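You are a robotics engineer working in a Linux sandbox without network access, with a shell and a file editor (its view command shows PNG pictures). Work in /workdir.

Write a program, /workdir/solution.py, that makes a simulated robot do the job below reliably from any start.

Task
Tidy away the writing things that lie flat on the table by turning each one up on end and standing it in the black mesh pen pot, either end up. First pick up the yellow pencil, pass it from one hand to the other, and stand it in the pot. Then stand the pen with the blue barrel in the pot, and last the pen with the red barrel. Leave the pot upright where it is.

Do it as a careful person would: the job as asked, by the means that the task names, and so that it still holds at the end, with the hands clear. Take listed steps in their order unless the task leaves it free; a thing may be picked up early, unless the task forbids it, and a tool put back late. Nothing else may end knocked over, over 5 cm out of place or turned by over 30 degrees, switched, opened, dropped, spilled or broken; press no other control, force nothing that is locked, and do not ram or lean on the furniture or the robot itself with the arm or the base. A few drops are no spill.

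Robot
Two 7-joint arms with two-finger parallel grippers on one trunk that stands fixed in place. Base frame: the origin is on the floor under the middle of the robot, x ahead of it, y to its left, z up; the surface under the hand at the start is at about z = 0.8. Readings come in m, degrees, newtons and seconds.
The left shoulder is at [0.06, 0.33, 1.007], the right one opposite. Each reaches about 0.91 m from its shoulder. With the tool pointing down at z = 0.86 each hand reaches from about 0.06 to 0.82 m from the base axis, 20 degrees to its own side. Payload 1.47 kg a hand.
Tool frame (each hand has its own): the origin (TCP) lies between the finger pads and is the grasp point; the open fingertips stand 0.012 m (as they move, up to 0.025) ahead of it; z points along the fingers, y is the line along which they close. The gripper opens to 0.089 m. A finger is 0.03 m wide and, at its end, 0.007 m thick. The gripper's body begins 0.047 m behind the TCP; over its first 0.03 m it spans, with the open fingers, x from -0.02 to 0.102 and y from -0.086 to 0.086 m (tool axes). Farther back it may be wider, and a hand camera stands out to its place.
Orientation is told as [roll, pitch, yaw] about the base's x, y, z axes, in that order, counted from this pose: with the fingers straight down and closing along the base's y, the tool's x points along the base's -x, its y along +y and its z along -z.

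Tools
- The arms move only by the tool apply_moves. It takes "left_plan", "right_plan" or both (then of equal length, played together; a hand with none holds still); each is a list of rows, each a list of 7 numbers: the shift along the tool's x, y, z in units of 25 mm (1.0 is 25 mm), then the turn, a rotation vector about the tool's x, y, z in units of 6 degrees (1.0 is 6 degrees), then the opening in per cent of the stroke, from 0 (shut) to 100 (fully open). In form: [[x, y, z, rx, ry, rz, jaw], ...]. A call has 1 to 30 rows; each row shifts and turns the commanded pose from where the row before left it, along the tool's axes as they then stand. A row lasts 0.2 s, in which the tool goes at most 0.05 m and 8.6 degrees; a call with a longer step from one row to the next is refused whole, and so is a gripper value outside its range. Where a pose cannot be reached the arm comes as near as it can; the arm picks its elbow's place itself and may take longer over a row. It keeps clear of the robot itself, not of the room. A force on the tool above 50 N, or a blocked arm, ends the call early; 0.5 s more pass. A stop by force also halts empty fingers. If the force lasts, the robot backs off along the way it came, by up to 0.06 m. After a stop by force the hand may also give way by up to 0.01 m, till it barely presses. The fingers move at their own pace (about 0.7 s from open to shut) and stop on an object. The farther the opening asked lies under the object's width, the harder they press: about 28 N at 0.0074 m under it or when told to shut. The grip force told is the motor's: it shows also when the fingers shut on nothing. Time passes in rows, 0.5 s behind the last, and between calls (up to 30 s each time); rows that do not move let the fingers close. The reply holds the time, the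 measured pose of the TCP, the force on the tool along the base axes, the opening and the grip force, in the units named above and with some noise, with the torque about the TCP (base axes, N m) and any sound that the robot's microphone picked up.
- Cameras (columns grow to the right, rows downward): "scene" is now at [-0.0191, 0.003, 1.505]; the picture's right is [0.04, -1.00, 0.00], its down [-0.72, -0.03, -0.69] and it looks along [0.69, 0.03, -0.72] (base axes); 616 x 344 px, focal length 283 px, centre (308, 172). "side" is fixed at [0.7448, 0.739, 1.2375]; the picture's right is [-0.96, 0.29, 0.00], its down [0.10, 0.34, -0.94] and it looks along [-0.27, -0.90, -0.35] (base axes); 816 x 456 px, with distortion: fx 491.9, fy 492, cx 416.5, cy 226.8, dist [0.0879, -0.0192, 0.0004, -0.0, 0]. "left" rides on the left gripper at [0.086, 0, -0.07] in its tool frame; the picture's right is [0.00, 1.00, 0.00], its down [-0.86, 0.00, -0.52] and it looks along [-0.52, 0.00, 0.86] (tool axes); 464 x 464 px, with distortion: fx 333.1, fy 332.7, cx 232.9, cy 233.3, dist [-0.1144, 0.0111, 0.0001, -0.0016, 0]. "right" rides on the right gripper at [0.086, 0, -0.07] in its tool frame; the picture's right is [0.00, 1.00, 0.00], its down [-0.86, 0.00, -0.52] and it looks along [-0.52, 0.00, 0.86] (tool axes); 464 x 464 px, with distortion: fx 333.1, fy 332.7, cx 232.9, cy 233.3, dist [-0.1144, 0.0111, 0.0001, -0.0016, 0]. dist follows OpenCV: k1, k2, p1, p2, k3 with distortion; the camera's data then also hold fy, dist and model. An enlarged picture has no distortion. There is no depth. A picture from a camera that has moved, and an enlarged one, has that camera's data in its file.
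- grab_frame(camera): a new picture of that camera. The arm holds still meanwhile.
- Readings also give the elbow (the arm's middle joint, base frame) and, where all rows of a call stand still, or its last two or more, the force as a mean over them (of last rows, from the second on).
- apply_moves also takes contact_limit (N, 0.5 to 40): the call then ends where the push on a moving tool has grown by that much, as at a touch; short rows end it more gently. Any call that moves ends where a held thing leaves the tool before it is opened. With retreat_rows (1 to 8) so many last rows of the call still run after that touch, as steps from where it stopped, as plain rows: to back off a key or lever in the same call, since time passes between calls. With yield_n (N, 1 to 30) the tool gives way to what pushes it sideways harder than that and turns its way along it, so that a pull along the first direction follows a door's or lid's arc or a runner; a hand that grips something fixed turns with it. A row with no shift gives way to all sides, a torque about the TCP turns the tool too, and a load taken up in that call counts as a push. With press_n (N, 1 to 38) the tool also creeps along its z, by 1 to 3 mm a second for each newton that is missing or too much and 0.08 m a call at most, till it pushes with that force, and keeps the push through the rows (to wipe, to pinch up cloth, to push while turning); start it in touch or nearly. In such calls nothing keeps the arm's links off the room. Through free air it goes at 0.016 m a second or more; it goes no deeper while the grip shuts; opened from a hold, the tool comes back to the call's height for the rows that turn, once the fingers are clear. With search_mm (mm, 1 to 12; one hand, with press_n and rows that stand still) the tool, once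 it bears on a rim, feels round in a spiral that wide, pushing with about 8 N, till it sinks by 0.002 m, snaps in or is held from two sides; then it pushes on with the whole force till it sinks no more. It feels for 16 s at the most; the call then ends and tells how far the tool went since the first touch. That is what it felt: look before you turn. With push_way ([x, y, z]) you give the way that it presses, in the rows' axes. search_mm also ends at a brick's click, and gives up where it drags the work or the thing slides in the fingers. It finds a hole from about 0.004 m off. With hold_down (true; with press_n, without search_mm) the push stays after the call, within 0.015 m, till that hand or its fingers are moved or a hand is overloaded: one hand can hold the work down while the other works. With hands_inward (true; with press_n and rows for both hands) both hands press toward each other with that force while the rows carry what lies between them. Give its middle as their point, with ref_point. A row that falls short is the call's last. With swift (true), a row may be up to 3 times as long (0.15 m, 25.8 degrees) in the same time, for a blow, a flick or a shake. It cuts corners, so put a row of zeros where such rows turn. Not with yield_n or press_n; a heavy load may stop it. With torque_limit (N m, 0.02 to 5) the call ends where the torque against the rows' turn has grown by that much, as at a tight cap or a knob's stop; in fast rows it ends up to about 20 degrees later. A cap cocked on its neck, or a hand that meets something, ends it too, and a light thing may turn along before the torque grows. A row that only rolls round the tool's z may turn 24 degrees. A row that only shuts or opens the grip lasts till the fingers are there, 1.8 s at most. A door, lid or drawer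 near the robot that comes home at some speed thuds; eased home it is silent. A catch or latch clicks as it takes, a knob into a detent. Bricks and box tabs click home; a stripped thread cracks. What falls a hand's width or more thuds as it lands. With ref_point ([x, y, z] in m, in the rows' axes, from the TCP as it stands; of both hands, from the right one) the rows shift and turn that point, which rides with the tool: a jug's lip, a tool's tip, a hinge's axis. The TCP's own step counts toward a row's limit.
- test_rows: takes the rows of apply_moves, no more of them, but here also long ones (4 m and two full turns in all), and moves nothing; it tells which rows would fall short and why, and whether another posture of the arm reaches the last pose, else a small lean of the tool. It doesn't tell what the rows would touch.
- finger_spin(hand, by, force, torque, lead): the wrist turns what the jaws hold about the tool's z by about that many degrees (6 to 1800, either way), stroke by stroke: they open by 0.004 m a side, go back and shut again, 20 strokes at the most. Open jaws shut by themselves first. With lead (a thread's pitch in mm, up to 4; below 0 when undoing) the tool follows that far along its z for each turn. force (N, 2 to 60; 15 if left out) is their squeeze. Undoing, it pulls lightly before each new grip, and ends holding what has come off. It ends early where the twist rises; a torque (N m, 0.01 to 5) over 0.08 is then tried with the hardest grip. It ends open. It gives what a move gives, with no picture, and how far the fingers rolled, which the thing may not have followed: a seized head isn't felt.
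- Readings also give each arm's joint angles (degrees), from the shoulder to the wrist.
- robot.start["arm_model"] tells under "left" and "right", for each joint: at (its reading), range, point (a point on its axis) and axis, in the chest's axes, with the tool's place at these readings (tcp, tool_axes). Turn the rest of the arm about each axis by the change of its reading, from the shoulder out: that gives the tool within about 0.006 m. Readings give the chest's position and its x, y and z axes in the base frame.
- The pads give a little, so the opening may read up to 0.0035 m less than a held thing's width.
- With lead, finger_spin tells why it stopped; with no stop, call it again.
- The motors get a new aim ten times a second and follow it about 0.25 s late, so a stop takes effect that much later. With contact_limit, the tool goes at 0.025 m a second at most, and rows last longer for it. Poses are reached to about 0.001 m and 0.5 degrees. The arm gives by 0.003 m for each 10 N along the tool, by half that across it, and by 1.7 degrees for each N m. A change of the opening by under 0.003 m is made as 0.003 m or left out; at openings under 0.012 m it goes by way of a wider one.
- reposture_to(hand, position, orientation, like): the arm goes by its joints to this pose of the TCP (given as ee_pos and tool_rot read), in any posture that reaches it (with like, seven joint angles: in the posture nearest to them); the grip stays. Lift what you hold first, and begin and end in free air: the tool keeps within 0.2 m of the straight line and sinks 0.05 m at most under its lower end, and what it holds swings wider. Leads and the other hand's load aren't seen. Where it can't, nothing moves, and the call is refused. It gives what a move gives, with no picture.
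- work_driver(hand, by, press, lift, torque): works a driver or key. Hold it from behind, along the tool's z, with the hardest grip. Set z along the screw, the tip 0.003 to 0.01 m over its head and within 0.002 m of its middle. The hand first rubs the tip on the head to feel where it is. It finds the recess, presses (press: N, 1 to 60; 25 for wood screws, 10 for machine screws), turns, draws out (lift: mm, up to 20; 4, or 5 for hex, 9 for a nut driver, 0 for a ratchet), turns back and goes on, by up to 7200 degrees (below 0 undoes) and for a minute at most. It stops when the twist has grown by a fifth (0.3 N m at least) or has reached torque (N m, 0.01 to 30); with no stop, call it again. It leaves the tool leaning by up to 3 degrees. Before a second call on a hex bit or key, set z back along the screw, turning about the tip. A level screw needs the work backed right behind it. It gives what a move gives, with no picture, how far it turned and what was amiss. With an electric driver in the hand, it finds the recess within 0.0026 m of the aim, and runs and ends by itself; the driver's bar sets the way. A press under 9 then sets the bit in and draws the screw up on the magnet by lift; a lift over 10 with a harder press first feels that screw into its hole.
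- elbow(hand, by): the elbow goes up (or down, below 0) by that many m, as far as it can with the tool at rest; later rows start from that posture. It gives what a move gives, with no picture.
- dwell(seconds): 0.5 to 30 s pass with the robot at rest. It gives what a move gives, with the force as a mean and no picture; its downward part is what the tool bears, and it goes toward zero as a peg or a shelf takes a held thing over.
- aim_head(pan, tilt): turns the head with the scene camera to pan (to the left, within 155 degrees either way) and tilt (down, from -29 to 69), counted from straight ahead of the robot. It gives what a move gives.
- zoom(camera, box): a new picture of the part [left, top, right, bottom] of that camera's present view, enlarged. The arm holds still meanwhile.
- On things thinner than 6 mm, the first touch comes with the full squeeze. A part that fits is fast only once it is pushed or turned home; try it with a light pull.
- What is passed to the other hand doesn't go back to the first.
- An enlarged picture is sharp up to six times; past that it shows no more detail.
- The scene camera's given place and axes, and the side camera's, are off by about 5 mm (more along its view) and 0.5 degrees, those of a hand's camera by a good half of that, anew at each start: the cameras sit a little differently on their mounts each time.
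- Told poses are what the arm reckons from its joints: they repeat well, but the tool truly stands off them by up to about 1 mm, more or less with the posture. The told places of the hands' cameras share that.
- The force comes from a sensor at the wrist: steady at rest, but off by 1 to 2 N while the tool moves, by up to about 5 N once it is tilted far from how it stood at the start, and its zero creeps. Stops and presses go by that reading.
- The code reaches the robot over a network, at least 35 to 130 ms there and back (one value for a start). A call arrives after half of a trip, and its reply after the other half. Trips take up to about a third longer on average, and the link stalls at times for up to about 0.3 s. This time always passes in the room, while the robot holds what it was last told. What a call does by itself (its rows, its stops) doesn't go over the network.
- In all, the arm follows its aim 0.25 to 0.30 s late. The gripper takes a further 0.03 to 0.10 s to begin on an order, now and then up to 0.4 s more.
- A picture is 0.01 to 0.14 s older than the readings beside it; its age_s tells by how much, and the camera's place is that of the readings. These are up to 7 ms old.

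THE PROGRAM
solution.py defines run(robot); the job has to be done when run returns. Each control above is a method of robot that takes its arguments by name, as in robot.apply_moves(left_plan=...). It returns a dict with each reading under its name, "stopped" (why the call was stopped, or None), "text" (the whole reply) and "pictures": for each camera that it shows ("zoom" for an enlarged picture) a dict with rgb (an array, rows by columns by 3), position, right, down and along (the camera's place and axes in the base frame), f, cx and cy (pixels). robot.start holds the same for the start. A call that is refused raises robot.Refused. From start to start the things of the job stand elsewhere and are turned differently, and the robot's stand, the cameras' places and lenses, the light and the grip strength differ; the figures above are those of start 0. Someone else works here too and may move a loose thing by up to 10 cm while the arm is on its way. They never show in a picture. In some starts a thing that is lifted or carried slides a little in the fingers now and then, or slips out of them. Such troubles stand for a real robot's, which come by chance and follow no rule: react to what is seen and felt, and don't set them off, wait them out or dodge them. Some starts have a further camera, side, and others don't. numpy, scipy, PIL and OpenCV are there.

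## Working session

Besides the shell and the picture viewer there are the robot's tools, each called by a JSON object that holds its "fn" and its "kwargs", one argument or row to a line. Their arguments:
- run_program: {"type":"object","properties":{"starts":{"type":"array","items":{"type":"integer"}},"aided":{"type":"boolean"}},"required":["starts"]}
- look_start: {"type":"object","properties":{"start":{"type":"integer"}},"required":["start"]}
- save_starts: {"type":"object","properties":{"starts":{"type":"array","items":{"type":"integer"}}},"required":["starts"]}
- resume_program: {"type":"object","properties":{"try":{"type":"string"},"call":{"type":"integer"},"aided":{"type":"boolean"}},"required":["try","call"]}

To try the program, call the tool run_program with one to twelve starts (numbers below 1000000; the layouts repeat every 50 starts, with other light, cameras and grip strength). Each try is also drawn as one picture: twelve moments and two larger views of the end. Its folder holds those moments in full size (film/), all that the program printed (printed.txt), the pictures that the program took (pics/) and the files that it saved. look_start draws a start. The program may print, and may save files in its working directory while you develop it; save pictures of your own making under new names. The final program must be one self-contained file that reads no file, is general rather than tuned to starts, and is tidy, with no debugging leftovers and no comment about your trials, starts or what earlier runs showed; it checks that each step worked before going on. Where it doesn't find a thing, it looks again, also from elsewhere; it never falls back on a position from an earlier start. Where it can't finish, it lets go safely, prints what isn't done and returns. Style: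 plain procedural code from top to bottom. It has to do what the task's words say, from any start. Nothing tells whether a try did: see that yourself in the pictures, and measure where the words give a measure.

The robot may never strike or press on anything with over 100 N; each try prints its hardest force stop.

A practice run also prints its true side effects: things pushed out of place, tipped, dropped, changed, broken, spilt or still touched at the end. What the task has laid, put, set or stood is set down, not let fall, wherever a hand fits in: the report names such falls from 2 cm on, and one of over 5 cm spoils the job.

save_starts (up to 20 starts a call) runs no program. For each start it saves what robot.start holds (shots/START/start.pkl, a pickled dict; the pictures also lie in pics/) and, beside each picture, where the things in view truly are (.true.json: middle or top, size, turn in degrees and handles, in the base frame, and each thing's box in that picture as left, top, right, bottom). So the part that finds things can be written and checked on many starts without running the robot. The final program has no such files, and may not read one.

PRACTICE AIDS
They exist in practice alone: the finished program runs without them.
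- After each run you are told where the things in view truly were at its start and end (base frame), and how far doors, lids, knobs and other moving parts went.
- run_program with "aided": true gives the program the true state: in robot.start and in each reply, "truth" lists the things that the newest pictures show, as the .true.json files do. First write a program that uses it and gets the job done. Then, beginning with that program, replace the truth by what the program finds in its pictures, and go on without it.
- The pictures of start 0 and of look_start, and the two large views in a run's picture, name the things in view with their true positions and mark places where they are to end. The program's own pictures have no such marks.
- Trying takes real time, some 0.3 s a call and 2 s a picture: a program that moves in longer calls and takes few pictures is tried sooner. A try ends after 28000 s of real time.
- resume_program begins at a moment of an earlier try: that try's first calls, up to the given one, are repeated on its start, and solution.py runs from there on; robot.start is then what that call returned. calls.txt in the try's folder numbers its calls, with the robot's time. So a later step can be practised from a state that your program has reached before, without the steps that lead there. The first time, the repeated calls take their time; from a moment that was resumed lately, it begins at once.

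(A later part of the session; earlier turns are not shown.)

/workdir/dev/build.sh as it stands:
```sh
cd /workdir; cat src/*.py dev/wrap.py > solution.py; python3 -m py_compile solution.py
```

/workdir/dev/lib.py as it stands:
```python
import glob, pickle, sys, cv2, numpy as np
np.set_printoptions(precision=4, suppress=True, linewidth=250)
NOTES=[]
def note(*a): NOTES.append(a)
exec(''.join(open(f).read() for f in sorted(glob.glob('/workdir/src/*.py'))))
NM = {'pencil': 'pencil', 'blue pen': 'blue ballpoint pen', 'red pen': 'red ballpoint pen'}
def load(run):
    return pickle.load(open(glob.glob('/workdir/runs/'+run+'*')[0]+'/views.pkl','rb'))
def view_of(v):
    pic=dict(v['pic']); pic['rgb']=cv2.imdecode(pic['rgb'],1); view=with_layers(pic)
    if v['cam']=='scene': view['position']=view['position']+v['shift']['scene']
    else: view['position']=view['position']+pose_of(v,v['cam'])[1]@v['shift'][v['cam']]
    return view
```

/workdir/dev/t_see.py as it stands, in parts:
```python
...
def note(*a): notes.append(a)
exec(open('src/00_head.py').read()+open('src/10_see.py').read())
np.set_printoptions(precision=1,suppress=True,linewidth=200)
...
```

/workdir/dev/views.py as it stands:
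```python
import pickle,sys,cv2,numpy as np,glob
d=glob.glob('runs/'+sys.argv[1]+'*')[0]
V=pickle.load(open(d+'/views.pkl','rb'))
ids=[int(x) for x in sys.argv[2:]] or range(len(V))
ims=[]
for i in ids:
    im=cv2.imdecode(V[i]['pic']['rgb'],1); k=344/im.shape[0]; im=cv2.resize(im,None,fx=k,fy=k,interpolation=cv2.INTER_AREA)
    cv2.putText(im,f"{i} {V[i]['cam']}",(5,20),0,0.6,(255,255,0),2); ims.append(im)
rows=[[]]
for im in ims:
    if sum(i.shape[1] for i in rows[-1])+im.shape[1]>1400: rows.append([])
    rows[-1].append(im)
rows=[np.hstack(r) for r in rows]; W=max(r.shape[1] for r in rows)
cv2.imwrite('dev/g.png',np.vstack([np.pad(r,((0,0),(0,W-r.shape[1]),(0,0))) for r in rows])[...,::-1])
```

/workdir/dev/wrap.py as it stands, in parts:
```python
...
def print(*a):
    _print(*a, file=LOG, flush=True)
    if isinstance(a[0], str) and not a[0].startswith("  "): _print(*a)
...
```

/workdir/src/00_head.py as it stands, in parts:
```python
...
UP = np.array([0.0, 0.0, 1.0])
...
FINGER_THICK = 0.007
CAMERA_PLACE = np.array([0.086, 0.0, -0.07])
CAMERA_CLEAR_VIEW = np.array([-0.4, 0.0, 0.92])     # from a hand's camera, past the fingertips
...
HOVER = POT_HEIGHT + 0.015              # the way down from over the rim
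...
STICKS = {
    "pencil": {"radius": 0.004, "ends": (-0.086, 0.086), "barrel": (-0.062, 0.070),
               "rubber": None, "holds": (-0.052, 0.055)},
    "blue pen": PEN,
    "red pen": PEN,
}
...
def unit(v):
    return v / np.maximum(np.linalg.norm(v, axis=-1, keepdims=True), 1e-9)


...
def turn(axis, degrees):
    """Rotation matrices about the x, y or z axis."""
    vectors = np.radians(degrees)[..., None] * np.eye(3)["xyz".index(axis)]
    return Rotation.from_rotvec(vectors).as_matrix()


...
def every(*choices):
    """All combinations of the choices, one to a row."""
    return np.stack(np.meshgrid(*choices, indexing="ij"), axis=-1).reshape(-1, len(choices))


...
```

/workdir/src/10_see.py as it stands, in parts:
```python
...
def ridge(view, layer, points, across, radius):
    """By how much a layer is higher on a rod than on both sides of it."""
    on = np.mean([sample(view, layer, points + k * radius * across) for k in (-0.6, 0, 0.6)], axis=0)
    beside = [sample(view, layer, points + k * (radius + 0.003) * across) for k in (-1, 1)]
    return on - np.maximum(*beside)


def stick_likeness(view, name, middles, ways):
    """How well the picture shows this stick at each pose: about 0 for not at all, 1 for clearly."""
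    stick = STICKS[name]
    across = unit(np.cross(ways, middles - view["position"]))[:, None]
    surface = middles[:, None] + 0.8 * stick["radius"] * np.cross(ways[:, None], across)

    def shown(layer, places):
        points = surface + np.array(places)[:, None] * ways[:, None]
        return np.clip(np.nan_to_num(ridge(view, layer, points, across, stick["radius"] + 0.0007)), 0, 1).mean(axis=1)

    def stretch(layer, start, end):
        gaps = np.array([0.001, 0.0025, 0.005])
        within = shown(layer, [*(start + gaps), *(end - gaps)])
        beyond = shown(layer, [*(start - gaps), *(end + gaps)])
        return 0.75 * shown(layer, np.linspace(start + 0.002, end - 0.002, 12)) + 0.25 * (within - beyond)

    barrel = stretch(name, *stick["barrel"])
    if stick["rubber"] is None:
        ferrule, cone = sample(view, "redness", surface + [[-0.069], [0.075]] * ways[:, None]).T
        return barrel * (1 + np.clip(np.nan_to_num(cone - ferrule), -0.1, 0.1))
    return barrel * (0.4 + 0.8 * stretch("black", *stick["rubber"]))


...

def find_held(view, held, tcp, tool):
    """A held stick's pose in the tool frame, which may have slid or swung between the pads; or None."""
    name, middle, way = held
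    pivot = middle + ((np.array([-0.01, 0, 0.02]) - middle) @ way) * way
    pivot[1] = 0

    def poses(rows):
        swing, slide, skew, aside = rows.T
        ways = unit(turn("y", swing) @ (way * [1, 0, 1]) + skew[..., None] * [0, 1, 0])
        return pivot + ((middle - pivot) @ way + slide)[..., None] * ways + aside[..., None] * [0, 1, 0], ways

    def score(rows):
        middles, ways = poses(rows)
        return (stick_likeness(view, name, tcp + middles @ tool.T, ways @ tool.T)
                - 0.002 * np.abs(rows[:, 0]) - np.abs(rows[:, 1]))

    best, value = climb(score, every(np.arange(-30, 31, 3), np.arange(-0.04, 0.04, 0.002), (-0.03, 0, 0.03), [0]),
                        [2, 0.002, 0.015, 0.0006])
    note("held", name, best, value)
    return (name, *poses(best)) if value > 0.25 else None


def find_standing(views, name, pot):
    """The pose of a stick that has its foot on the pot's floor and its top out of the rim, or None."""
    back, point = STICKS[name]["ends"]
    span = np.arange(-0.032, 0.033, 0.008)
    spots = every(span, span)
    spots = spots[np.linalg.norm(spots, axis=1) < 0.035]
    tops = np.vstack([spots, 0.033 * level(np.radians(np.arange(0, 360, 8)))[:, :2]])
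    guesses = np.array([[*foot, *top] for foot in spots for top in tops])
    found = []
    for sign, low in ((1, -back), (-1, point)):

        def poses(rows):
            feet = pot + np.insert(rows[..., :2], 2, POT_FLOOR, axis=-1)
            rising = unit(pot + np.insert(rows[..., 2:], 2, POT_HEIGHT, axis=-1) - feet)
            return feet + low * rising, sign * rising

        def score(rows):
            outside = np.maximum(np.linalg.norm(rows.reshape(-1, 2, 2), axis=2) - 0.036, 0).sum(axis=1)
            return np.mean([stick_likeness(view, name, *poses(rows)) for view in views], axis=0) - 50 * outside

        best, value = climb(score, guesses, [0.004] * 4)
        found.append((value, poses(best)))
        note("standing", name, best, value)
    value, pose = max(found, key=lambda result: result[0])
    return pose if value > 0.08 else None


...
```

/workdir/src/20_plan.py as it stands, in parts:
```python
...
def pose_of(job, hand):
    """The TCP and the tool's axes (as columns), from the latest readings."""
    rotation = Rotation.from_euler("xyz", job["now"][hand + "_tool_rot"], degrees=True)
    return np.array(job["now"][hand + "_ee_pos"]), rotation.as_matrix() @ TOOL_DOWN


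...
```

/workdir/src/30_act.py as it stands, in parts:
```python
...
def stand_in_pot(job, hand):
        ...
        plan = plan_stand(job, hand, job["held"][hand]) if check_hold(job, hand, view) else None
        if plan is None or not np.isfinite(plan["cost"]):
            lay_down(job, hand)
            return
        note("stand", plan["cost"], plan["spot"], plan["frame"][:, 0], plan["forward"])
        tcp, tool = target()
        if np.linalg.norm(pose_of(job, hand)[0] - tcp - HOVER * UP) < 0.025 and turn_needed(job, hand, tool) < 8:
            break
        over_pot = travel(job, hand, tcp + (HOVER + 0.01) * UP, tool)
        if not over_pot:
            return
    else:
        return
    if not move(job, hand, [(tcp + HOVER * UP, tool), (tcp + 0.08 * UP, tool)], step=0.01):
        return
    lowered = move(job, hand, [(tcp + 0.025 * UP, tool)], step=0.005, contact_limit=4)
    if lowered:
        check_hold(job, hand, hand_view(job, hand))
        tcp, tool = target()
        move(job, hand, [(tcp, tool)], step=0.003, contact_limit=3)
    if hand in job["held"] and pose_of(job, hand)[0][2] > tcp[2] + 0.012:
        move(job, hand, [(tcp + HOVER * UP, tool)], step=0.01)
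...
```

View /workdir/dev/g.png

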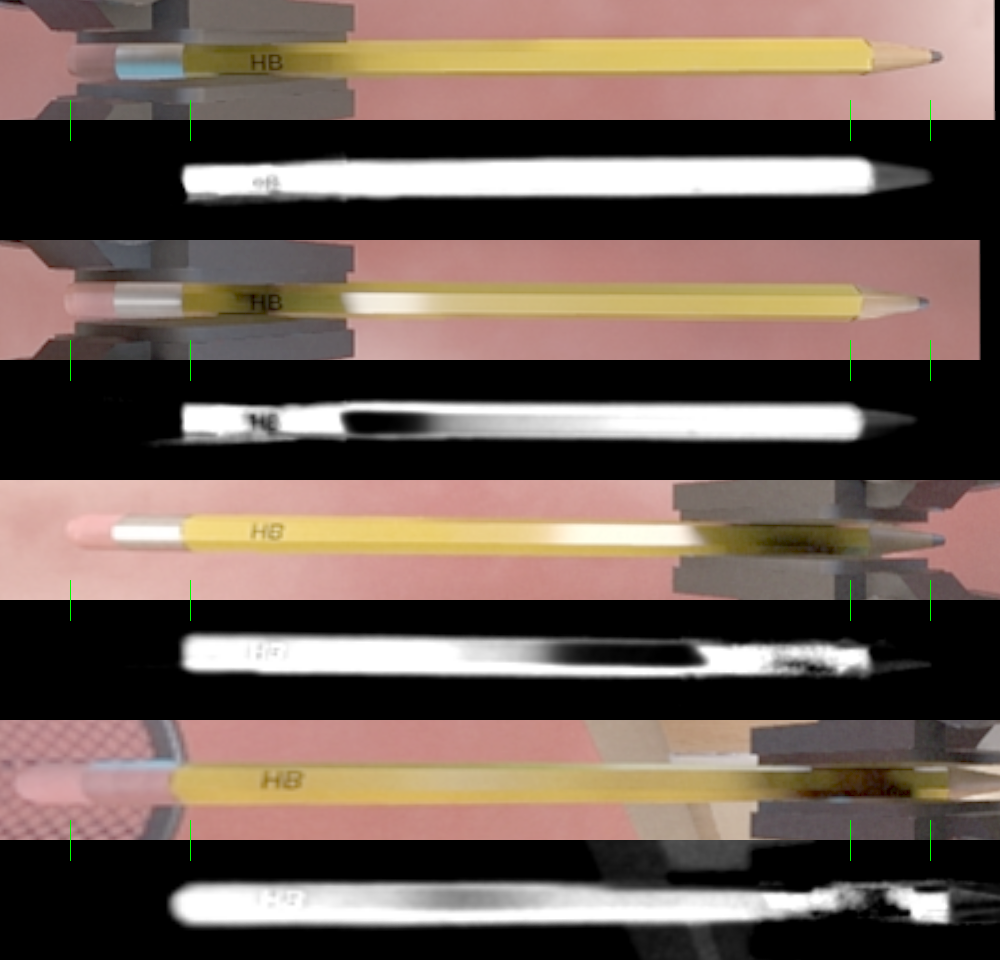

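```bash
cd /workdir && python3 - <<'EOF'
import re
s=open('src/10_see.py').read()
a=s.index('def find_held'); b=s.index('def find_standing')
new='''def find_held(view, held, tcp, tool):
    """A held stick's pose in the tool frame, which may have slid or swung between the pads; or None.

    The pose is fitted to the barrel's two ends. The near one lies in the fingers' shade and counts for less."""
    name, middle, way = held
    stick = STICKS[name]
    camera = (view["position"] - tcp) @ tool
    ahead = np.sign(way @ [1, 0, 1])
    grip = (PAD_CORNER - middle) @ way

    def skin(middles, ways, places):
        facing = 0.8 * stick["radius"] * ahead * np.cross([0, 1, 0], ways)
        return (middles + facing)[..., None, :] + places[:, None] * ways[..., None, :]

    def bearing(points):
        return np.arctan2((points - camera)[..., 0], (points - camera)[..., 2])

    places = np.arange(-0.14, 0.14, 0.0005)
    skews = np.linspace(-0.06, 0.06, 25)
    lines = skin(middle, way, places) * [1, 0, 1] + np.outer(skews, places - grip)[..., None] * [0, 1, 0]
    colours = np.clip(ridge(view, name, tcp + lines @ tool.T, tool[:, 1], stick["radius"]), 0, 1)
    clearest = np.nansum(colours, axis=1).argmax()
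    colour = colours[clearest]
    full = np.sort(np.nan_to_num(colour))[-60]
    gain = np.cumsum(np.nan_to_num(colour - full * np.where(ahead * (places - grip) > 0.02, 0.45, 0.25)))
    last = np.argmax(gain - np.minimum.accumulate(gain))
    first = last - np.argmin(gain[last::-1])
    seen = bearing(skin(middle, way, places[[first, last]]))
    weights = np.array([0.4, 1.0])[::int(ahead)] * np.isfinite(colour.take([first - 3, last + 3], mode="clip"))

    swing, slide = every(np.arange(-35, 35.1, 0.25), np.arange(-0.04, 0.0401, 0.0005)).T
    ways = unit(turn("y", swing) @ (way * [1, 0, 1]) + [0, skews[clearest], 0])
    middles = (middle + grip * way) * [1, 0, 1] + (slide - grip)[:, None] * ways
    misfit = np.abs(bearing(skin(middles, ways, np.array(stick["barrel"]))) - seen)
    per_slide = np.abs(bearing(skin(middle, way, places[[first, last]] + 0.001)) - seen) / 0.001
    best = np.argmin(misfit / per_slide @ weights + 0.25 * np.abs(slide) + 0.0005 * np.abs(swing))
    note("held", name, "full", full, "ends", places[[first, last]] - stick["barrel"], "swing", swing[best], "slide", slide[best], "skew", skews[clearest])
    return (name, middles[best], ways[best]) if full > 0.2 and places[last] - places[first] > 0.04 else None


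'''
s=s[:a]+new+s[b:]
open('src/10_see.py','w').write(s)
s=open('src/00_head.py').read()
s=s.replace('CAMERA_PLACE =','PAD_CORNER = np.array([-0.01, 0.0, 0.02])           # about where the pads hold a stick\nCAMERA_PLACE =')
open('src/00_head.py','w').write(s)
s=open('src/30_act.py').read()
s=s.replace("tcp + (HOVER + 0.01) * UP","tcp + HOVER * UP")
open('src/30_act.py','w').write(s)
EOF
cat > dev/t_held.py <<'EOF'
import sys; sys.path.insert(0,'dev')
from lib import *
import time
for run in sys.argv[1:]:
  V=load(run)
  for i,v in enumerate(V):
    h=v['cam']
    if h not in v['held']: continue
    view=view_of(v); tcp,tool=pose_of(v,h); name,m,w=v['held'][h]
    t=v['truth'][NM[name]]; NOTES.clear(); t0=time.time()
    r=find_held(view,v['held'][h],tcp,tool)
    tm=(t['centre']-tcp)@tool
    print(run,i,name,'prior err',((m-tm)*1000).round(1),'err',None if r is None else ((r[1]-tm)*1000).round(1),[np.round(x,4) if not isinstance(x,str) else x for x in NOTES[-1][2:]].__repr__().replace('np.float64','').replace('array',''),round(time.time()-t0,2))
EOF
python3 dev/t_held.py 006; bash dev/build.sh
```

```text
006 10 pencil prior err [ 0.2 -0.4 -0.4] err [ 0.8 -0.9 -1.3] ['full', np.float32(1.0), 'ends', ([-0.001,  0.002]), 'swing', (1.25), 'slide', (0.0), 'skew', (-0.01)] 0.02
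006 11 pencil prior err [-0.2 -0.2 -1. ] err [-0.2 -0.2 -1. ] ['full', np.float32(0.9652), 'ends', ([-0.001,  0.   ]), 'swing', (0.0), 'slide', (0.0), 'skew', (-0.005)] 0.01
006 12 pencil prior err [ 0.6 -0.2  0.2] err [-0.1 -0.7 -0.5] ['full', np.float32(0.9908), 'ends', ([0.001, 0.003]), 'swing', (0.0), 'slide', (0.001), 'skew', (0.01)] 0.01
006 13 pencil prior err [ 3.7 -1.2 16.3] err [ 3.7 -0.8 14.4] ['full', np.float32(0.9998), 'ends', ([-0.001 ,  0.0175]), 'swing', (1.0), 'slide', (0.0015), 'skew', (0.01)] 0.01
006 14 pencil prior err [ 3.9 -1.1 17.4] err [ 3.9 -0.8 15.4] ['full', np.float32(1.0), 'ends', ([-0.001 ,  0.0185]), 'swing', (1.0), 'slide', (0.0015), 'skew', (0.01)] 0.01
006 15 pencil prior err [ 3.8 -1.1 17.2] err [ 3.8 -0.8 15.3] ['full', np.float32(1.0), 'ends', ([-0.001,  0.018]), 'swing', (1.0), 'slide', (0.0015), 'skew', (0.01)] 0.01
006 16 pencil prior err [ 3.8 -1.  17.3] err [ 3.9 -0.8 15.4] ['full', np.float32(1.0), 'ends', ([-0.001 ,  0.0185]), 'swing', (1.0), 'slide', (0.0015), 'skew', (0.01)] 0.01
006 17 pencil prior err [ 3.8 -1.1 17.3] err [ 3.9 -0.8 15.4] ['full', np.float32(1.0), 'ends', ([-0.001 ,  0.0185]), 'swing', (1.0), 'slide', (0.0015), 'skew', (0.01)] 0.01
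006 18 pencil prior err [ 3.9 -1.1 17.7] err [ 4.1 -0.8 16.3] ['full', np.float32(1.0), 'ends', ([-0.001,  0.019]), 'swing', (0.75), 'slide', (0.001), 'skew', (0.01)] 0.01
006 19 pencil prior err [ 3.9 -1.1 17.7] err [ 4.1 -0.8 16.3] ['full', np.float32(1.0), 'ends', ([-0.001,  0.019]), 'swing', (0.75), 'slide', (0.001), 'skew', (0.01)] 0.01
006 20 pencil prior err [ 3.8 -1.1 17.3] err [ 3.9 -0.8 15.4] ['full', np.float32(1.0), 'ends', ([-0.001 ,  0.0185]), 'swing', (1.0), 'slide', (0.0015), 'skew', (0.01)] 0.01
006 21 pencil prior err [ 3.9 -1.1 17.4] err [ 3.7 -0.8 15.1] ['full', np.float32(1.0), 'ends', ([-0.0005,  0.0185]), 'swing', (1.0), 'slide', (0.002), 'skew', (0.01)] 0.01
006 22 pencil prior err [ 3.9 -1.  17.3] err [ 3.9 -0.8 15.4] ['full', np.float32(1.0), 'ends', ([-0.001 ,  0.0185]), 'swing', (1.0), 'slide', (0.0015), 'skew', (0.01)] 0.01
006 23 pencil prior err [ 3.9 -1.1 17.3] err [ 3.9 -0.8 15.4] ['full', np.float32(1.0), 'ends', ([-0.001 ,  0.0185]), 'swing', (1.0), 'slide', (0.0015), 'skew', (0.01)] 0.01
006 24 pencil prior err [ 3.9 -1.1 17.3] err [ 3.9 -0.8 15.4] ['full', np.float32(1.0), 'ends', ([-0.001 ,  0.0185]), 'swing', (1.0), 'slide', (0.0015), 'skew', (0.01)] 0.01
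006 25 pencil prior err [ 5.3 -0.7 17.9] err [ 5.3  0.3 17.9] ['full', np.float32(0.9276), 'ends', ([0.    , 0.0205]), 'swing', (0.0), 'slide', (0.0), 'skew', (0.0)] 0.01
006 26 pencil prior err [ 4.4  1.  19. ] err [ 5.3  1.  17.1] ['full', np.float32(0.9522), 'ends', ([-0.003 ,  0.0205]), 'swing', (1.5), 'slide', (0.001), 'skew', (0.0)] 0.01
```

```bash
cd /workdir && sed -i 's/"barrel": (-0.062, 0.070)/"barrel": (-0.062, 0.072)/' src/00_head.py && sed -i 's/\[\[-0.069\], \[0.075\]\]/[[-0.069], [0.076]]/' src/10_see.py && bash dev/build.sh
```

```text
(no output)
```

{"fn": "run_program", "kwargs": {
  "starts": [0,1],
  "aided": true
}}

```text
start 0: the program ran to its end; ended at 238 s after 132 calls; force stops 0; side effects: none; picture: runs/007_start0/film.png
truly, at the start (base frame, m): pencil middle [0.618, 0.167, 0.804], turned 76.0 degrees; pen pot middle [0.732, 0.156, 0.849], turned -95.0 degrees; blue ballpoint pen middle [0.652, -0.016, 0.805], turned -98.0 degrees; red ballpoint pen middle [0.546, -0.093, 0.805], turned -76.0 degrees; red pen button middle [0.528, -0.025, 0.805], slid to -0.0 (shut 0.0, open 0.005)
truly, at the end (base frame, m): pencil middle [0.746, 0.163, 0.876], turned 20.0 degrees; pen pot middle [0.731, 0.156, 0.849], turned -96.0 degrees; blue ballpoint pen middle [0.754, 0.155, 0.875], turned 36.0 degrees; red ballpoint pen middle [0.731, 0.173, 0.86], turned -171.0 degrees; visit form middle [0.495, -0.442, 0.8], its own corners [[0.359, -0.329, 0.8], [0.352, -0.545, 0.801], [0.631, -0.555, 0.8], [0.638, -0.339, 0.8]], 100% lying open; lab request pad middle [0.581, 0.615, 0.805], turned -84.0 degrees; lined note sheet middle [0.49, -0.702, 0.8], its own corners [[0.345, -0.602, 0.801], [0.356, -0.817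, 0.8], [0.635, -0.803, 0.8], [0.624, -0.587, 0.8]], 100% lying open
truly, parts that move: red pen button slides from 0 (shut) to 5 (open) mm: -0 at the start, -0 to -0 on the way, -0 at the end; teal clipboard clip turns from 0 (shut) to 50 (open) degrees: -0 at the start, -0 to -0 on the way, -0 at the end; blue pen button slides from 0 (shut) to 5 (open) mm: -0 at the start, -0 to -0 on the way, -0 at the end; teal clipboard lid turns from 0 (shut) to 110 (open) degrees: 91.1 at the start, 91.1 to 91.1 on the way, 91.1 at the end; teal clipboard latch turns from 0 (shut) to 30 (open) degrees: -0 at the start, -0 to -0 on the way, -0 at the end; teal clipboard pen flap turns from 0 (shut) to 91 (open) degrees: -0 at the start, -0 to -0 on the way, -0 at the end; black pen button slides from 0 (shut) to 5 (open) mm: -0 at the start, -0 to -0 on the way, -0 at the end
All three stand in the pot.

start 1: the program ran to its end; ended at 238 s after 116 calls; force stops 0; side effects: none; picture: runs/007_start1/film.png
truly, at the start (base frame, m): pencil middle [0.53, 0.383, 0.804], turned 2.0 degrees; pen pot middle [0.689, 0.146, 0.849], turned 106.0 degrees; blue ballpoint pen middle [0.646, -0.025, 0.805], turned 28.0 degrees; red ballpoint pen middle [0.568, -0.13, 0.805], turned -130.0 degrees; screen cloth middle [0.392, 0.84, 0.801], its own corners [[0.312, 0.915, 0.801], [0.319, 0.77, 0.801], [0.464, 0.77, 0.801], [0.457, 0.914, 0.801]], 100% lying open; lab request pad middle [0.556, 0.665, 0.805], turned -84.0 degrees; blue pen button middle [0.585, -0.058, 0.805], slid to -0.0 (shut 0.0, open 0.005); teal clipboard latch middle [0.776, 0.002, 1.063], turned to -0.0 degrees (shut 0.0, open 30.0)
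truly, at the end (base frame, m): pencil middle [0.693, 0.162, 0.876], turned 73.0 degrees; pen pot middle [0.689, 0.146, 0.849], turned 106.0 degrees; blue ballpoint pen middle [0.704, 0.158, 0.865], turned -99.0 degrees; red ballpoint pen middle [0.683, 0.169, 0.874], turned 54.0 degrees; visit form middle [0.445, -0.392, 0.8], its own corners [[0.309, -0.279, 0.8], [0.302, -0.495, 0.801], [0.581, -0.505, 0.8], [0.588, -0.289, 0.8]], 100% lying open; lined note sheet middle [0.44, -0.652, 0.8], its own corners [[0.295, -0.552, 0.801], [0.306, -0.767, 0.8], [0.585, -0.753, 0.8], [0.574, -0.537, 0.8]], 100% lying open; lab request pad middle [0.556, 0.665, 0.805], turned -84.0 degrees
truly, parts that move: blue pen button slides from 0 (shut) to 5 (open) mm: -0 at the start, -0 to -0 on the way, -0 at the end; teal clipboard latch turns from 0 (shut) to 30 (open) degrees: -0 at the start, -0 to -0 on the way, -0 at the end; teal clipboard clip turns from 0 (shut) to 50 (open) degrees: -0 at the start, -0 to -0 on the way, -0 at the end; teal clipboard lid turns from 0 (shut) to 110 (open) degrees: 91.1 at the start, 91.1 to 91.1 on the way, 91.1 at the end; red pen button slides from 0 (shut) to 5 (open) mm: -0 at the start, -0 to -0 on the way, -0 at the end; black pen button slides from 0 (shut) to 5 (open) mm: -0 at the start, -0 to -0 on the way, -0 at the end; left top drawer slides from 0 (shut) to 420 (open) mm: 0 at the start, 0 to 0 on the way, 0 at the end; teal clipboard pen flap turns from 0 (shut) to 91 (open) degrees: -0 at the start, -0 to -0 on the way, -0 at the end
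All three stand in the pot.
```

View /workdir/runs/007_start0/film.png

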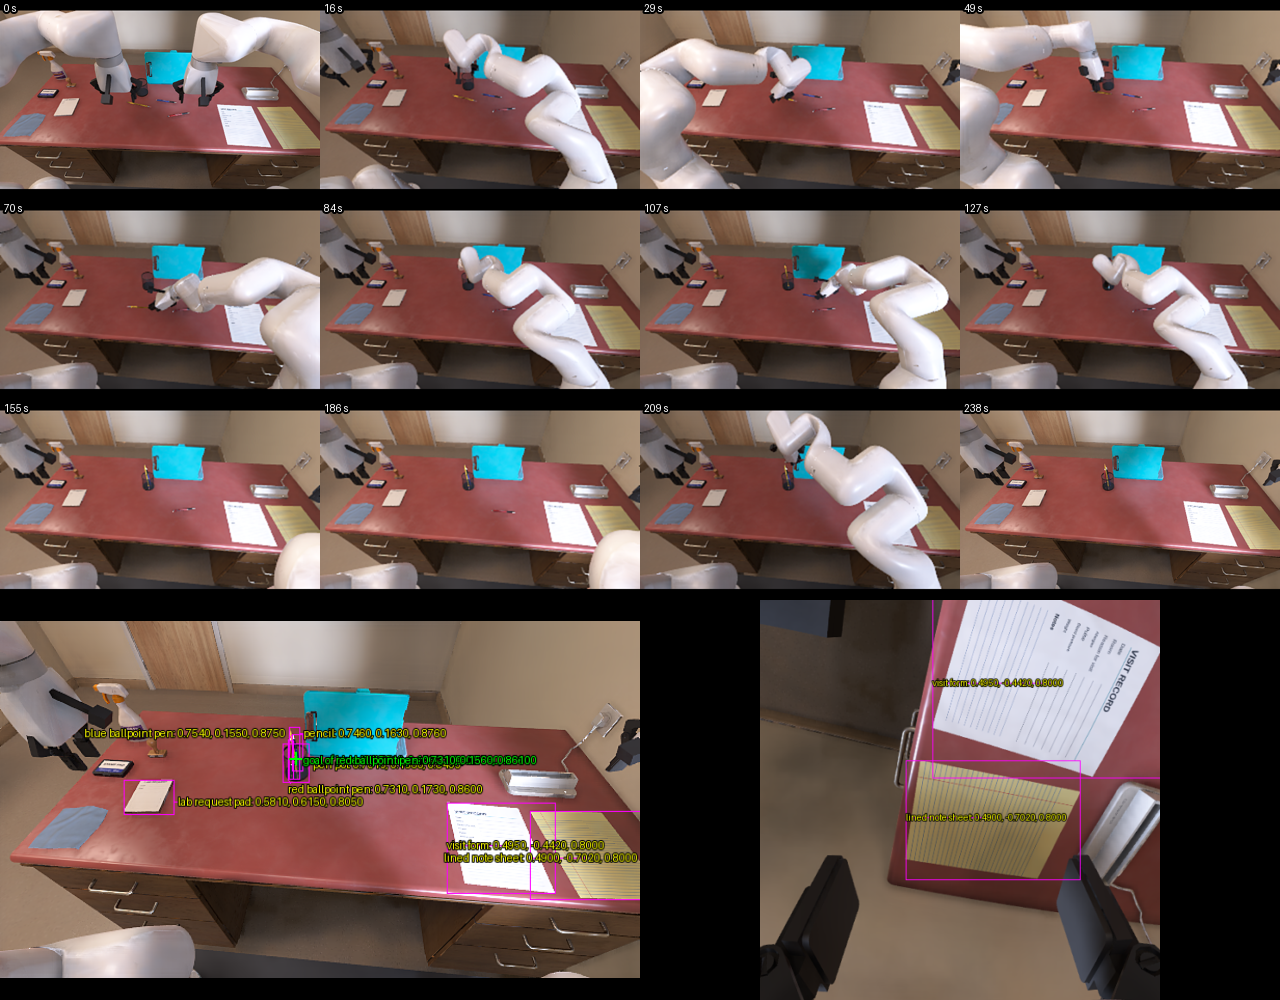

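```bash
cd /workdir; grep -v "# travel" runs/007_start0/log.txt | sed -n '48,200p' | cut -c1-210
```

```text
30 59.8 r 2 pass_over [0.4799, 0.0587, 0.9244] w 0.032 F [-0.7, -0.1, -0.1] q [53, 12, -21, 120, 69, 44, -108]   
31 62.4 r 10 pass_over [0.4789, 0.0885, 0.8958] w 0.032 F [-0.3, 0.2, -0.4] q [57, 18, -22, 117, 75, 42, -110]   
32 63.8 r 3 pass_over>set_fingers [0.4792, 0.0886, 0.8959] w 0.0077 F [0.0, 0.4, -0.6] q [57, 18, -22, 117, 75, 42, -110]   
33 65.2 l 3 pass_over>set_fingers [0.4791, 0.2039, 0.9044] w 0.032 F [0.2, 0.0, -0.2] q [3, -1, -1, 134, 44, 55, -117]   
34 66.4 l 3 pass_over>shift [0.4791, 0.2382, 0.9542] w 0.032 F [0.2, 0.1, -0.2] q [0, -6, -4, 130, 39, 64, -114]   
35 70.0 l 14 pass_over>park>travel [0.3806, 0.5006, 1.1496] w 0.032 F [0.2, 0.1, 0.1] q [-15, -20, -10, 107, -3, 93, -114]   
36 zoom right view 12 put_away>stand_in_pot
  # held pencil full 0.9947 ends [0.002 0.0025] swing 0 slide 0.002 skew 0.005 
  # hold right tilt 44.9 mid [30.8 -0.3 53.3] elev 0.3 TRUE mid [30.4 1.1 53.7] tilt 2 z [0.875, 0.883]
  # stand 3.014 [0.0019 0.0005 0.007] [0 0 -1] [0.9659 0.2588 0] 
37 77.2 r 30 stand_in_pot>travel [0.6892, 0.1433, 1.1001] w 0.0077 F [0.1, 0.4, -0.5] q [53, 43, -26, 52, 9, 50, -148] inhand [29 0 55]  
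38 79.0 r 6 stand_in_pot>travel [0.7161, 0.1505, 1.0655] w 0.0077 F [0.2, 0.3, -0.5] q [56, 48, -31, 55, 5, 39, -155] inhand [30 -0 54]  
39 zoom right view 13 put_away>stand_in_pot
  # pot [0.7316 0.1563] 0.5072 err [-0.4 0.3]
  # held pencil full 0.9509 ends [0.0005 0.0005] swing 0 slide 0.0005 skew 0 
  # hold right tilt 44.9 mid [30.4 -0 53] elev 89.9 TRUE mid [29.8 -0.1 54.4] tilt 90 z [0.92, 1.092]
  # stand 2.054 [0.0019 0.0005 0.007] [0 0 -1] [0.9659 0.2588 0] 
40 81.1 r 6 stand_in_pot [0.7185, 0.1528, 1.0318] w 0.0077 F [0.2, 0.2, -0.5] q [56, 49, -30, 59, 4, 34, -154] inhand [30 -0 54]  
41 84.1 r 12 stand_in_pot [0.7177, 0.1526, 0.9766] w 0.0077 F [0.3, 0.2, -0.4] q [56, 51, -29, 65, 3, 26, -152] inhand [30 -0 55]  
42 zoom right view 14 put_away>stand_in_pot
  # held pencil full 0.9421 ends [0.0155 -0.0005] swing -9.75 slide 0 skew 0.005 
  # hold right tilt 54.6 mid [23.7 -0.3 58.7] elev 80.3 TRUE mid [29.6 -0.5 54.7] tilt 90 z [0.831, 1.003]
43 86.6 r 9 stand_in_pot [0.7189, 0.1535, 0.9544] w 0.0077 F [0.0, 0.1, -0.4] q [50, 57, -24, 49, 6, 44, -156] inhand [29 -0 54]  
  # release right tilt 54.6 mid [23.7 -0.3 58.7] elev 89.6 TRUE mid [29.4 -0.4 54.4] tilt 80 z [0.808, 0.978]
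44 88.0 r 3 stand_in_pot>set_fingers [0.719, 0.1534, 0.9545] w 0.0221 F [-0.1, 0.1, -0.3] q [50, 57, -24, 49, 6, 44, -156]   
45 90.0 r 7 stand_in_pot>shift [0.7103, 0.1517, 0.9783] w 0.0221 F [0.2, 0.1, -0.6] q [51, 54, -24, 51, 5, 45, -156]   
46 91.8 r 6 stand_in_pot>shift [0.6876, 0.1458, 1.0714] w 0.0221 F [0.4, 0.2, -0.2] q [52, 48, -26, 46, 6, 56, -157]   
47 93.7 r 5 look_into_pot>close_view>travel [0.6286, 0.1572, 1.0289] w 0.0888 F [0.1, 0.1, 0.0] q [57, 51, -28, 42, 5, 71, -139]   
48 zoom right view 15 look_into_pot>close_view
49 zoom scene view 16 stand_in_pot>look_into_pot
  # pot [0.7295 0.1541] 1.081 err [-2.5 -1.9]
  # standing pencil [-0.0285 -0.0085 0.0227 0.0112] 0.6661 {'centre': [0.747, 0.163, 0.876], 'yaw': 19.0, 'tilt': 56}
  # standing pencil [-0.0113 -0.0048 0.0217 0.0109] 0.5969 {'centre': [0.747, 0.163, 0.876], 'yaw': 19.0, 'tilt': 56}
50 zoom scene view 17 locate>table_views
  # lying blue pen [0.6569 0.0336 1.429] 0.4231 err [4.9 49.6 179.9]
  # lying red pen [0.5447 -0.0911 -1.312] 0.3352 err [-1.3 1.9 0.8]
  # pick blue pen right grip 1.007 (1 35 0 0 0.018) 
51 99.9 r 19 pick_up>travel [0.65, -0.0135, 0.8888] w 0.0301 F [-0.4, 0.1, -0.5] q [38, 35, -23, 91, 58, 53, -96]   
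52 zoom right view 18 put_away>pick_up
  # lying blue pen [0.6499 -0.0149 -1.693] 0.689 err [-2.1 1.1 1]
  # lying red pen [0.5345 -0.0439 1.827] 0.2283 err [-11.5 49.1 -179.3]
  # pick blue pen right grip 0.3548 (-1 35 0 0 0.018) 
53 101.6 r 4 pick_up>travel [0.6454, -0.056, 0.8895] w 0.0301 F [-0.1, -0.3, -0.7] q [35, 32, -23, 94, 57, 56, -101]   
54 zoom right view 19 put_away>pick_up
  # lying blue pen [0.6494 -0.0149 -1.702] 0.7782 err [-2.6 1.1 0.5]
  # lying red pen [0.5338 -0.044 1.856] 0.3454 err [-12.2 49 -177.6]
  # pick blue pen right grip 0.3313 (-1 35 0 0 0.018) 
55 103.4 r 5 pick_up>feel_down [0.6438, -0.0536, 0.8407] w 0.0301 F [-0.3, 0.1, -0.2] q [35, 37, -22, 96, 62, 52, -105]   
56 105.0 r 5 pick_up>feel_down [0.644, -0.0547, 0.8329] w 0.0301 F [-0.1, -0.1, -0.4] q [35, 37, -22, 96, 63, 51, -107]   
57 107.0 r 11 pick_up>feel_down [0.644, -0.0548, 0.8289] w 0.0301 F [-0.1, 0.1, 0.1] q [35, 38, -22, 96, 63, 51, -107]  stopped in row 7 (right hand): TOUCH 
  # touch [-0.0002 -0.0002 -0.0002] 
58 108.0 r 2 pick_up>shift [0.6441, -0.0547, 0.8289] w 0.0301 F [0.0, 0.2, 0.0] q [35, 38, -22, 96, 63, 51, -107]   
59 110.0 r 3 pick_up>set_fingers [0.6443, -0.0547, 0.8298] w 0.0104 F [0.0, 0.2, -0.2] q [35, 38, -22, 96, 63, 51, -107]   
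60 111.6 r 5 pick_up>shift [0.644, -0.0552, 0.8893] w 0.0104 F [0.0, -0.2, -0.6] q [35, 32, -23, 95, 58, 54, -101] inhand [18 2 44]  
61 zoom right view 20 put_away>stand_in_pot
  # held blue pen full 0.8768 ends [0.001 -0.0005] swing -1 slide 0 skew 0 
  # hold right tilt 36.0 mid [18.6 0 43.2] elev 1.0 TRUE mid [18.6 1.7 42.7] tilt 0 z [0.86, 0.87]
  # stand 8.388 [0.002 -0.016 0.007] [-0.1219 0 -0.9925] [1 -0 0] 
62 118.7 r 30 stand_in_pot>travel [0.5201, 0.1216, 1.0279] w 0.0104 F [0.3, 0.4, -0.7] q [71, 16, -21, 100, -38, 44, -97] inhand [17 2 44]  
63 121.3 r 10 stand_in_pot>travel [0.7216, 0.1378, 1.034] w 0.0104 F [0.6, -0.2, -0.5] q [48, 49, -14, 52, -27, 45, -124] inhand [17 1 43]  
64 zoom right view 21 put_away>stand_in_pot
  # pot [0.7334 0.1552] 0.5728 err [1.4 -0.8]
  # held blue pen full 0.9911 ends [0.001 0] swing -0.5 slide 0.0005 skew 0 
  # hold right tilt 36.5 mid [18 0 43.2] elev 83.4 TRUE mid [16.7 0.9 42.2] tilt 82 z [0.928, 1.058]
  # stand 7.45 [0.002 -0.016 0.007] [-0.1219 0 -0.9925] [1 -0 0] 
65 123.5 r 6 stand_in_pot [0.7241, 0.1391, 1.0021] w 0.0104 F [0.5, 0.0, -0.6] q [48, 51, -14, 54, -28, 43, -123] inhand [17 1 43]  
66 126.7 r 13 stand_in_pot [0.7258, 0.1395, 0.9459] w 0.0104 F [0.2, 0.2, -0.2] q [50, 54, -18, 58, -27, 37, -119] inhand [18 1 43]  
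67 zoom right view 22 put_away>stand_in_pot
  # held blue pen full 0.778 ends [-0.001 -0.001] swing 0 slide -0.001 skew -0.01 
  # hold right tilt 36.5 mid [18.8 0.4 43.8] elev 83.0 TRUE mid [17.9 0.8 43.5] tilt 82 z [0.839, 0.968]
68 129.2 r 9 stand_in_pot [0.7258, 0.1378, 0.9217] w 0.0104 F [0.2, 0.3, -0.4] q [50, 55, -18, 61, -28, 33, -117] inhand [18 1 43]  
  # release right tilt 36.5 mid [18.8 0.4 43.8] elev 82.8 TRUE mid [17.7 0.9 43.4] tilt 82 z [0.815, 0.944]
69 130.6 r 3 stand_in_pot>set_fingers [0.7258, 0.1378, 0.9217] w 0.0221 F [0.3, 0.1, -0.4] q [50, 55, -18, 61, -28, 33, -117]   
70 132.4 r 6 stand_in_pot>shift [0.7142, 0.1373, 0.9441] w 0.0221 F [0.3, 0.1, -0.4] q [51, 51, -19, 64, -29, 34, -117]   
71 134.2 r 6 stand_in_pot>shift [0.685, 0.1376, 1.0319] w 0.0221 F [0.5, 0.3, -0.5] q [53, 41, -17, 66, -29, 42, -120]   
72 136.4 r 7 look_into_pot>close_view>travel [0.6303, 0.1552, 1.0291] w 0.0888 F [0.1, 0.1, 0.0] q [48, 49, -6, 42, -14, 71, -133]   
73 zoom right view 23 look_into_pot>close_view
74 zoom scene view 24 stand_in_pot>look_into_pot
  # pot [0.73 0.1535] 1.04 err [-2 -1.5]
  # standing pencil [-0.0285 -0.0085 0.02 0.0138] 0.6888 {'centre': [0.746, 0.164, 0.876], 'yaw': 22.0, 'tilt': 57}
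  # standing pencil [0.0068 0.0003 0.0212 0.014] 0.5857 {'centre': [0.746, 0.164, 0.876], 'yaw': 22.0, 'tilt': 57}
  # standing blue pen [0.009 -0.0147 0.0347 0.0081] 0.6156 {'centre': [0.755, 0.156, 0.874], 'yaw': 40.0, 'tilt': 77}
  # standing blue pen [-0.001 -0.008 -0.017 -0.0083] 0.2594 {'centre': [0.755, 0.156, 0.874], 'yaw': 40.0, 'tilt': 77}
75 zoom scene view 25 locate>table_views
  # lying red pen [0.5448 -0.0912 -1.313] 0.3766 err [-1.2 1.8 0.8]
  # pick red pen right grip 1.007 (1 35 0 0 0.018) 
76 145.4 r 30 pick_up>travel [0.551, 0.0067, 0.9714] w 0.0296 F [0.5, 0.3, -0.2] q [75, 38, -44, 78, -4, 78, 45]   
77 148.8 r 14 pick_up>travel [0.5332, -0.0462, 0.8899] w 0.0296 F [0.3, 0.2, 0.0] q [85, 48, -58, 89, 7, 74, 105]   
78 zoom right view 26 put_away>pick_up
79 zoom scene view 27 locate>table_views
80 zoom scene view 28 locate>table_views
81 zoom scene view 29 locate>table_views
82 zoom scene view 30 locate>table_views
83 zoom scene view 31 locate>table_views
84 zoom scene view 32 locate>table_views
85 154.6 r 21 table_views>park>travel [0.3786, -0.5002, 1.1491] w 0.0296 F [-0.2, 0.1, -0.2] q [107, 26, -148, 107, 14, 95, 93]   
86 zoom scene view 33 locate>table_views
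  # lying red pen [0.5448 -0.0913 -1.317] 0.3472 err [-1.2 1.7 0.5]
  # pick red pen right grip 1.003 (1 25 0 0 0.018) 
87 160.6 r 21 pick_up>travel [0.5352, -0.051, 0.889] w 0.0296 F [0.0, 0.1, 0.1] q [86, 45, -62, 94, 15, 69, 100]   
88 zoom right view 34 put_away>pick_up
  # lying red pen [0.5444 -0.091 -1.319] 0.4657 err [-1.6 2 0.4]
  # pick red pen right grip 0.0126 (1 25 0 0 0.018) 
89 162.3 r 5 pick_up>feel_down [0.5334, -0.0507, 0.841] w 0.0296 F [0.2, 0.3, -0.3] q [84, 48, -58, 97, 18, 64, 100]   
90 164.1 r 6 pick_up>feel_down [0.5344, -0.0499, 0.8333] w 0.0296 F [0.2, 0.5, 0.2] q [84, 49, -58, 97, 18, 63, 100]   
91 166.2 r 12 pick_up>feel_down [0.5347, -0.0496, 0.8287] w 0.0296 F [-0.1, 0.5, 0.4] q [84, 49, -57, 97, 18, 63, 100]  stopped in row 8 (right hand): TOUCH 
  # touch [0.0007 0.0007 -0.0003] 
92 167.2 r 2 pick_up>shift [0.5348, -0.0496, 0.8287] w 0.0296 F [0.0, 0.5, 0.3] q [84, 49, -57, 97, 18, 63, 100]   
93 168.8 r 3 pick_up>set_fingers [0.5349, -0.0501, 0.8299] w 0.0125 F [0.7, -0.3, 2.6] q [84, 49, -58, 97, 18, 62, 100]   
94 170.4 r 5 pick_up>shift [0.5348, -0.0495, 0.8893] w 0.0125 F [0.0, 0.3, -0.1] q [85, 44, -61, 94, 14, 70, 100] inhand [29 1 41]  
95 zoom right view 35 put_away>stand_in_pot
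  # held red pen full 0.7333 ends [-0.0145 -0.037] swing 0 slide -0.037 skew 0 
  # hold right tilt 25.0 mid [-5.6 0 23.8] elev 0.4 TRUE mid [29.1 0.6 40.7] tilt 1 z [0.859, 0.87]
96 173.0 r 7 stand_in_pot>lay_down>travel [0.53, -0.0453, 0.8788] w 0.0125 F [0.1, 0.2, 0.0] q [81, 48, -60, 88, 19, 77, 111] inhand [29 0 41]  
97 174.4 r 4 stand_in_pot>lay_down>feel_down [0.5298, -0.0452, 0.8411] w 0.0125 F [0.2, 0.5, 0.0] q [80, 51, -58, 89, 21, 73, 112] inhand [29 1 41]  
98 176.2 r 6 stand_in_pot>lay_down>feel_down [0.5294, -0.0452, 0.8328] w 0.0125 F [0.0, 0.3, 0.1] q [80, 52, -57, 89, 21, 73, 112] inhand [28 -1 41]  
99 178.1 r 11 stand_in_pot>lay_down>feel_down [0.5299, -0.0448, 0.8297] w 0.0125 F [0.0, 0.1, 0.3] q [80, 52, -56, 89, 21, 72, 112] inhand [29 -0 41] stopped in row 7 (right hand): TOUCH 
  # touch [-0.0001 0.0002 0.0007] 
100 179.4 r 3 stand_in_pot>lay_down>set_fingers [0.5299, -0.0447, 0.8297] w 0.0301 F [0.1, 0.2, 0.0] q [80, 52, -56, 89, 21, 72, 112]   
101 180.6 r 3 stand_in_pot>lay_down>shift [0.5297, -0.0456, 0.89] w 0.0301 F [0.2, 0.4, 0.2] q [80, 48, -59, 86, 18, 79, 112]   
102 zoom scene view 36 locate>table_views
103 zoom scene view 37 locate>table_views
104 zoom scene view 38 locate>table_views
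105 zoom scene view 39 locate>table_views
106 zoom scene view 40 locate>table_views
107 zoom scene view 41 locate>table_views
108 186.3 r 21 table_views>park>travel [0.3788, -0.4994, 1.15] w 0.0301 F [0.2, 0.1, 0.0] q [104, 27, -145, 107, 15, 96, 92]   
109 zoom scene view 42 locate>table_views
  # lying red pen [0.5296 -0.0865 -1.574] 0.6675 err [-0.4 1.5 -0.2]
  # pick red pen right grip 1.003 (1 25 0 0 0.018) 
110 192.3 r 21 pick_up>travel [0.5304, -0.0427, 0.8896] w 0.0301 F [0.3, 0.2, 0.3] q [82, 51, -64, 85, 23, 81, 109]   
111 zoom right view 43 put_away>pick_up
  # lying red pen [0.5293 -0.0865 -1.578] 0.5315 err [-0.7 1.5 -0.4]
  # pick red pen right grip 0.0113 (1 25 0 0 0.018) 
112 194.0 r 5 pick_up>feel_down [0.5291, -0.0457, 0.8409] w 0.0301 F [0.3, 0.3, 0.2] q [82, 54, -61, 89, 25, 74, 110]   
113 195.8 r 5 pick_up>feel_down [0.5298, -0.0439, 0.8331] w 0.0301 F [0.2, 0.2, 0.3] q [82, 56, -62, 89, 26, 74, 109]   
114 198.1 r 12 pick_up>feel_down [0.5301, -0.0448, 0.8287] w 0.0301 F [-0.2, 0.1, 0.6] q [82, 56, -61, 89, 26, 74, 109]  stopped in row 9 (right hand): TOUCH 
  # touch [0.0005 -0.0003 -0.0003] 
115 199.1 r 2 pick_up>shift [0.5302, -0.0448, 0.8287] w 0.0301 F [0.1, 0.2, 0.2] q [82, 56, -61, 89, 26, 74, 109]   
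116 200.7 r 3 pick_up>set_fingers [0.5302, -0.0446, 0.8289] w 0.0125 F [0.2, 0.6, 1.0] q [82, 56, -61, 88, 26, 74, 109]   
117 202.3 r 5 pick_up>shift [0.5297, -0.0443, 0.8895] w 0.0125 F [0.0, 0.3, 0.1] q [83, 52, -64, 85, 22, 81, 109] inhand [29 -1 41]  
118 zoom right view 44 put_away>stand_in_pot
  # held red pen full 0.6697 ends [-0.0145 -0.001] swing 0 slide -0.001 skew 0.025 
  # hold right tilt 25.0 mid [27 1 39.1] elev 0.3 TRUE mid [29 -0.6 40.8] tilt 0 z [0.86, 0.87]
  # stand 10.18 [-0.0206 0.0111 0.007] [-0.2337 -0.0626 -0.9703] [0.9659 0.2588 0] 
119 209.4 r 30 stand_in_pot>travel [0.619, 0.0787, 1.1007] w 0.0125 F [0.1, 0.4, 0.2] q [66, 37, -38, 59, -6, 71, -40] inhand [29 1 40]  
120 214.4 r 21 stand_in_pot>travel [0.7122, 0.1622, 1.0292] w 0.0125 F [0.4, 0.2, -0.4] q [52, 45, -20, 67, -20, 25, -137] inhand [29 0 40]  
121 zoom right view 45 put_away>stand_in_pot
  # pot [0.7304 0.1547] 0.5107 err [-1.6 -0.3]
  # held red pen full 0.5394 ends [0.001 0] swing 0 slide 0 skew 0.035 
  # hold right tilt 25.0 mid [27 1.5 39.1] elev -76.2 TRUE mid [28.6 0.3 39.9] tilt 77 z [0.918, 1.046]
  # stand 8.481 [-0.0206 0.0111 0.007] [-0.2337 -0.0626 -0.9703] [0.9659 0.2588 0] 
122 216.6 r 6 stand_in_pot [0.7133, 0.1631, 0.9955] w 0.0125 F [0.4, 0.2, -0.5] q [52, 47, -20, 68, -21, 22, -135] inhand [28 0 40]  
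```

```bash
cd /workdir && python3 dev/views.py 007_start0 14 15 18 19 20 21 22 23 26 34 35 45
```

```text
(no output)
```

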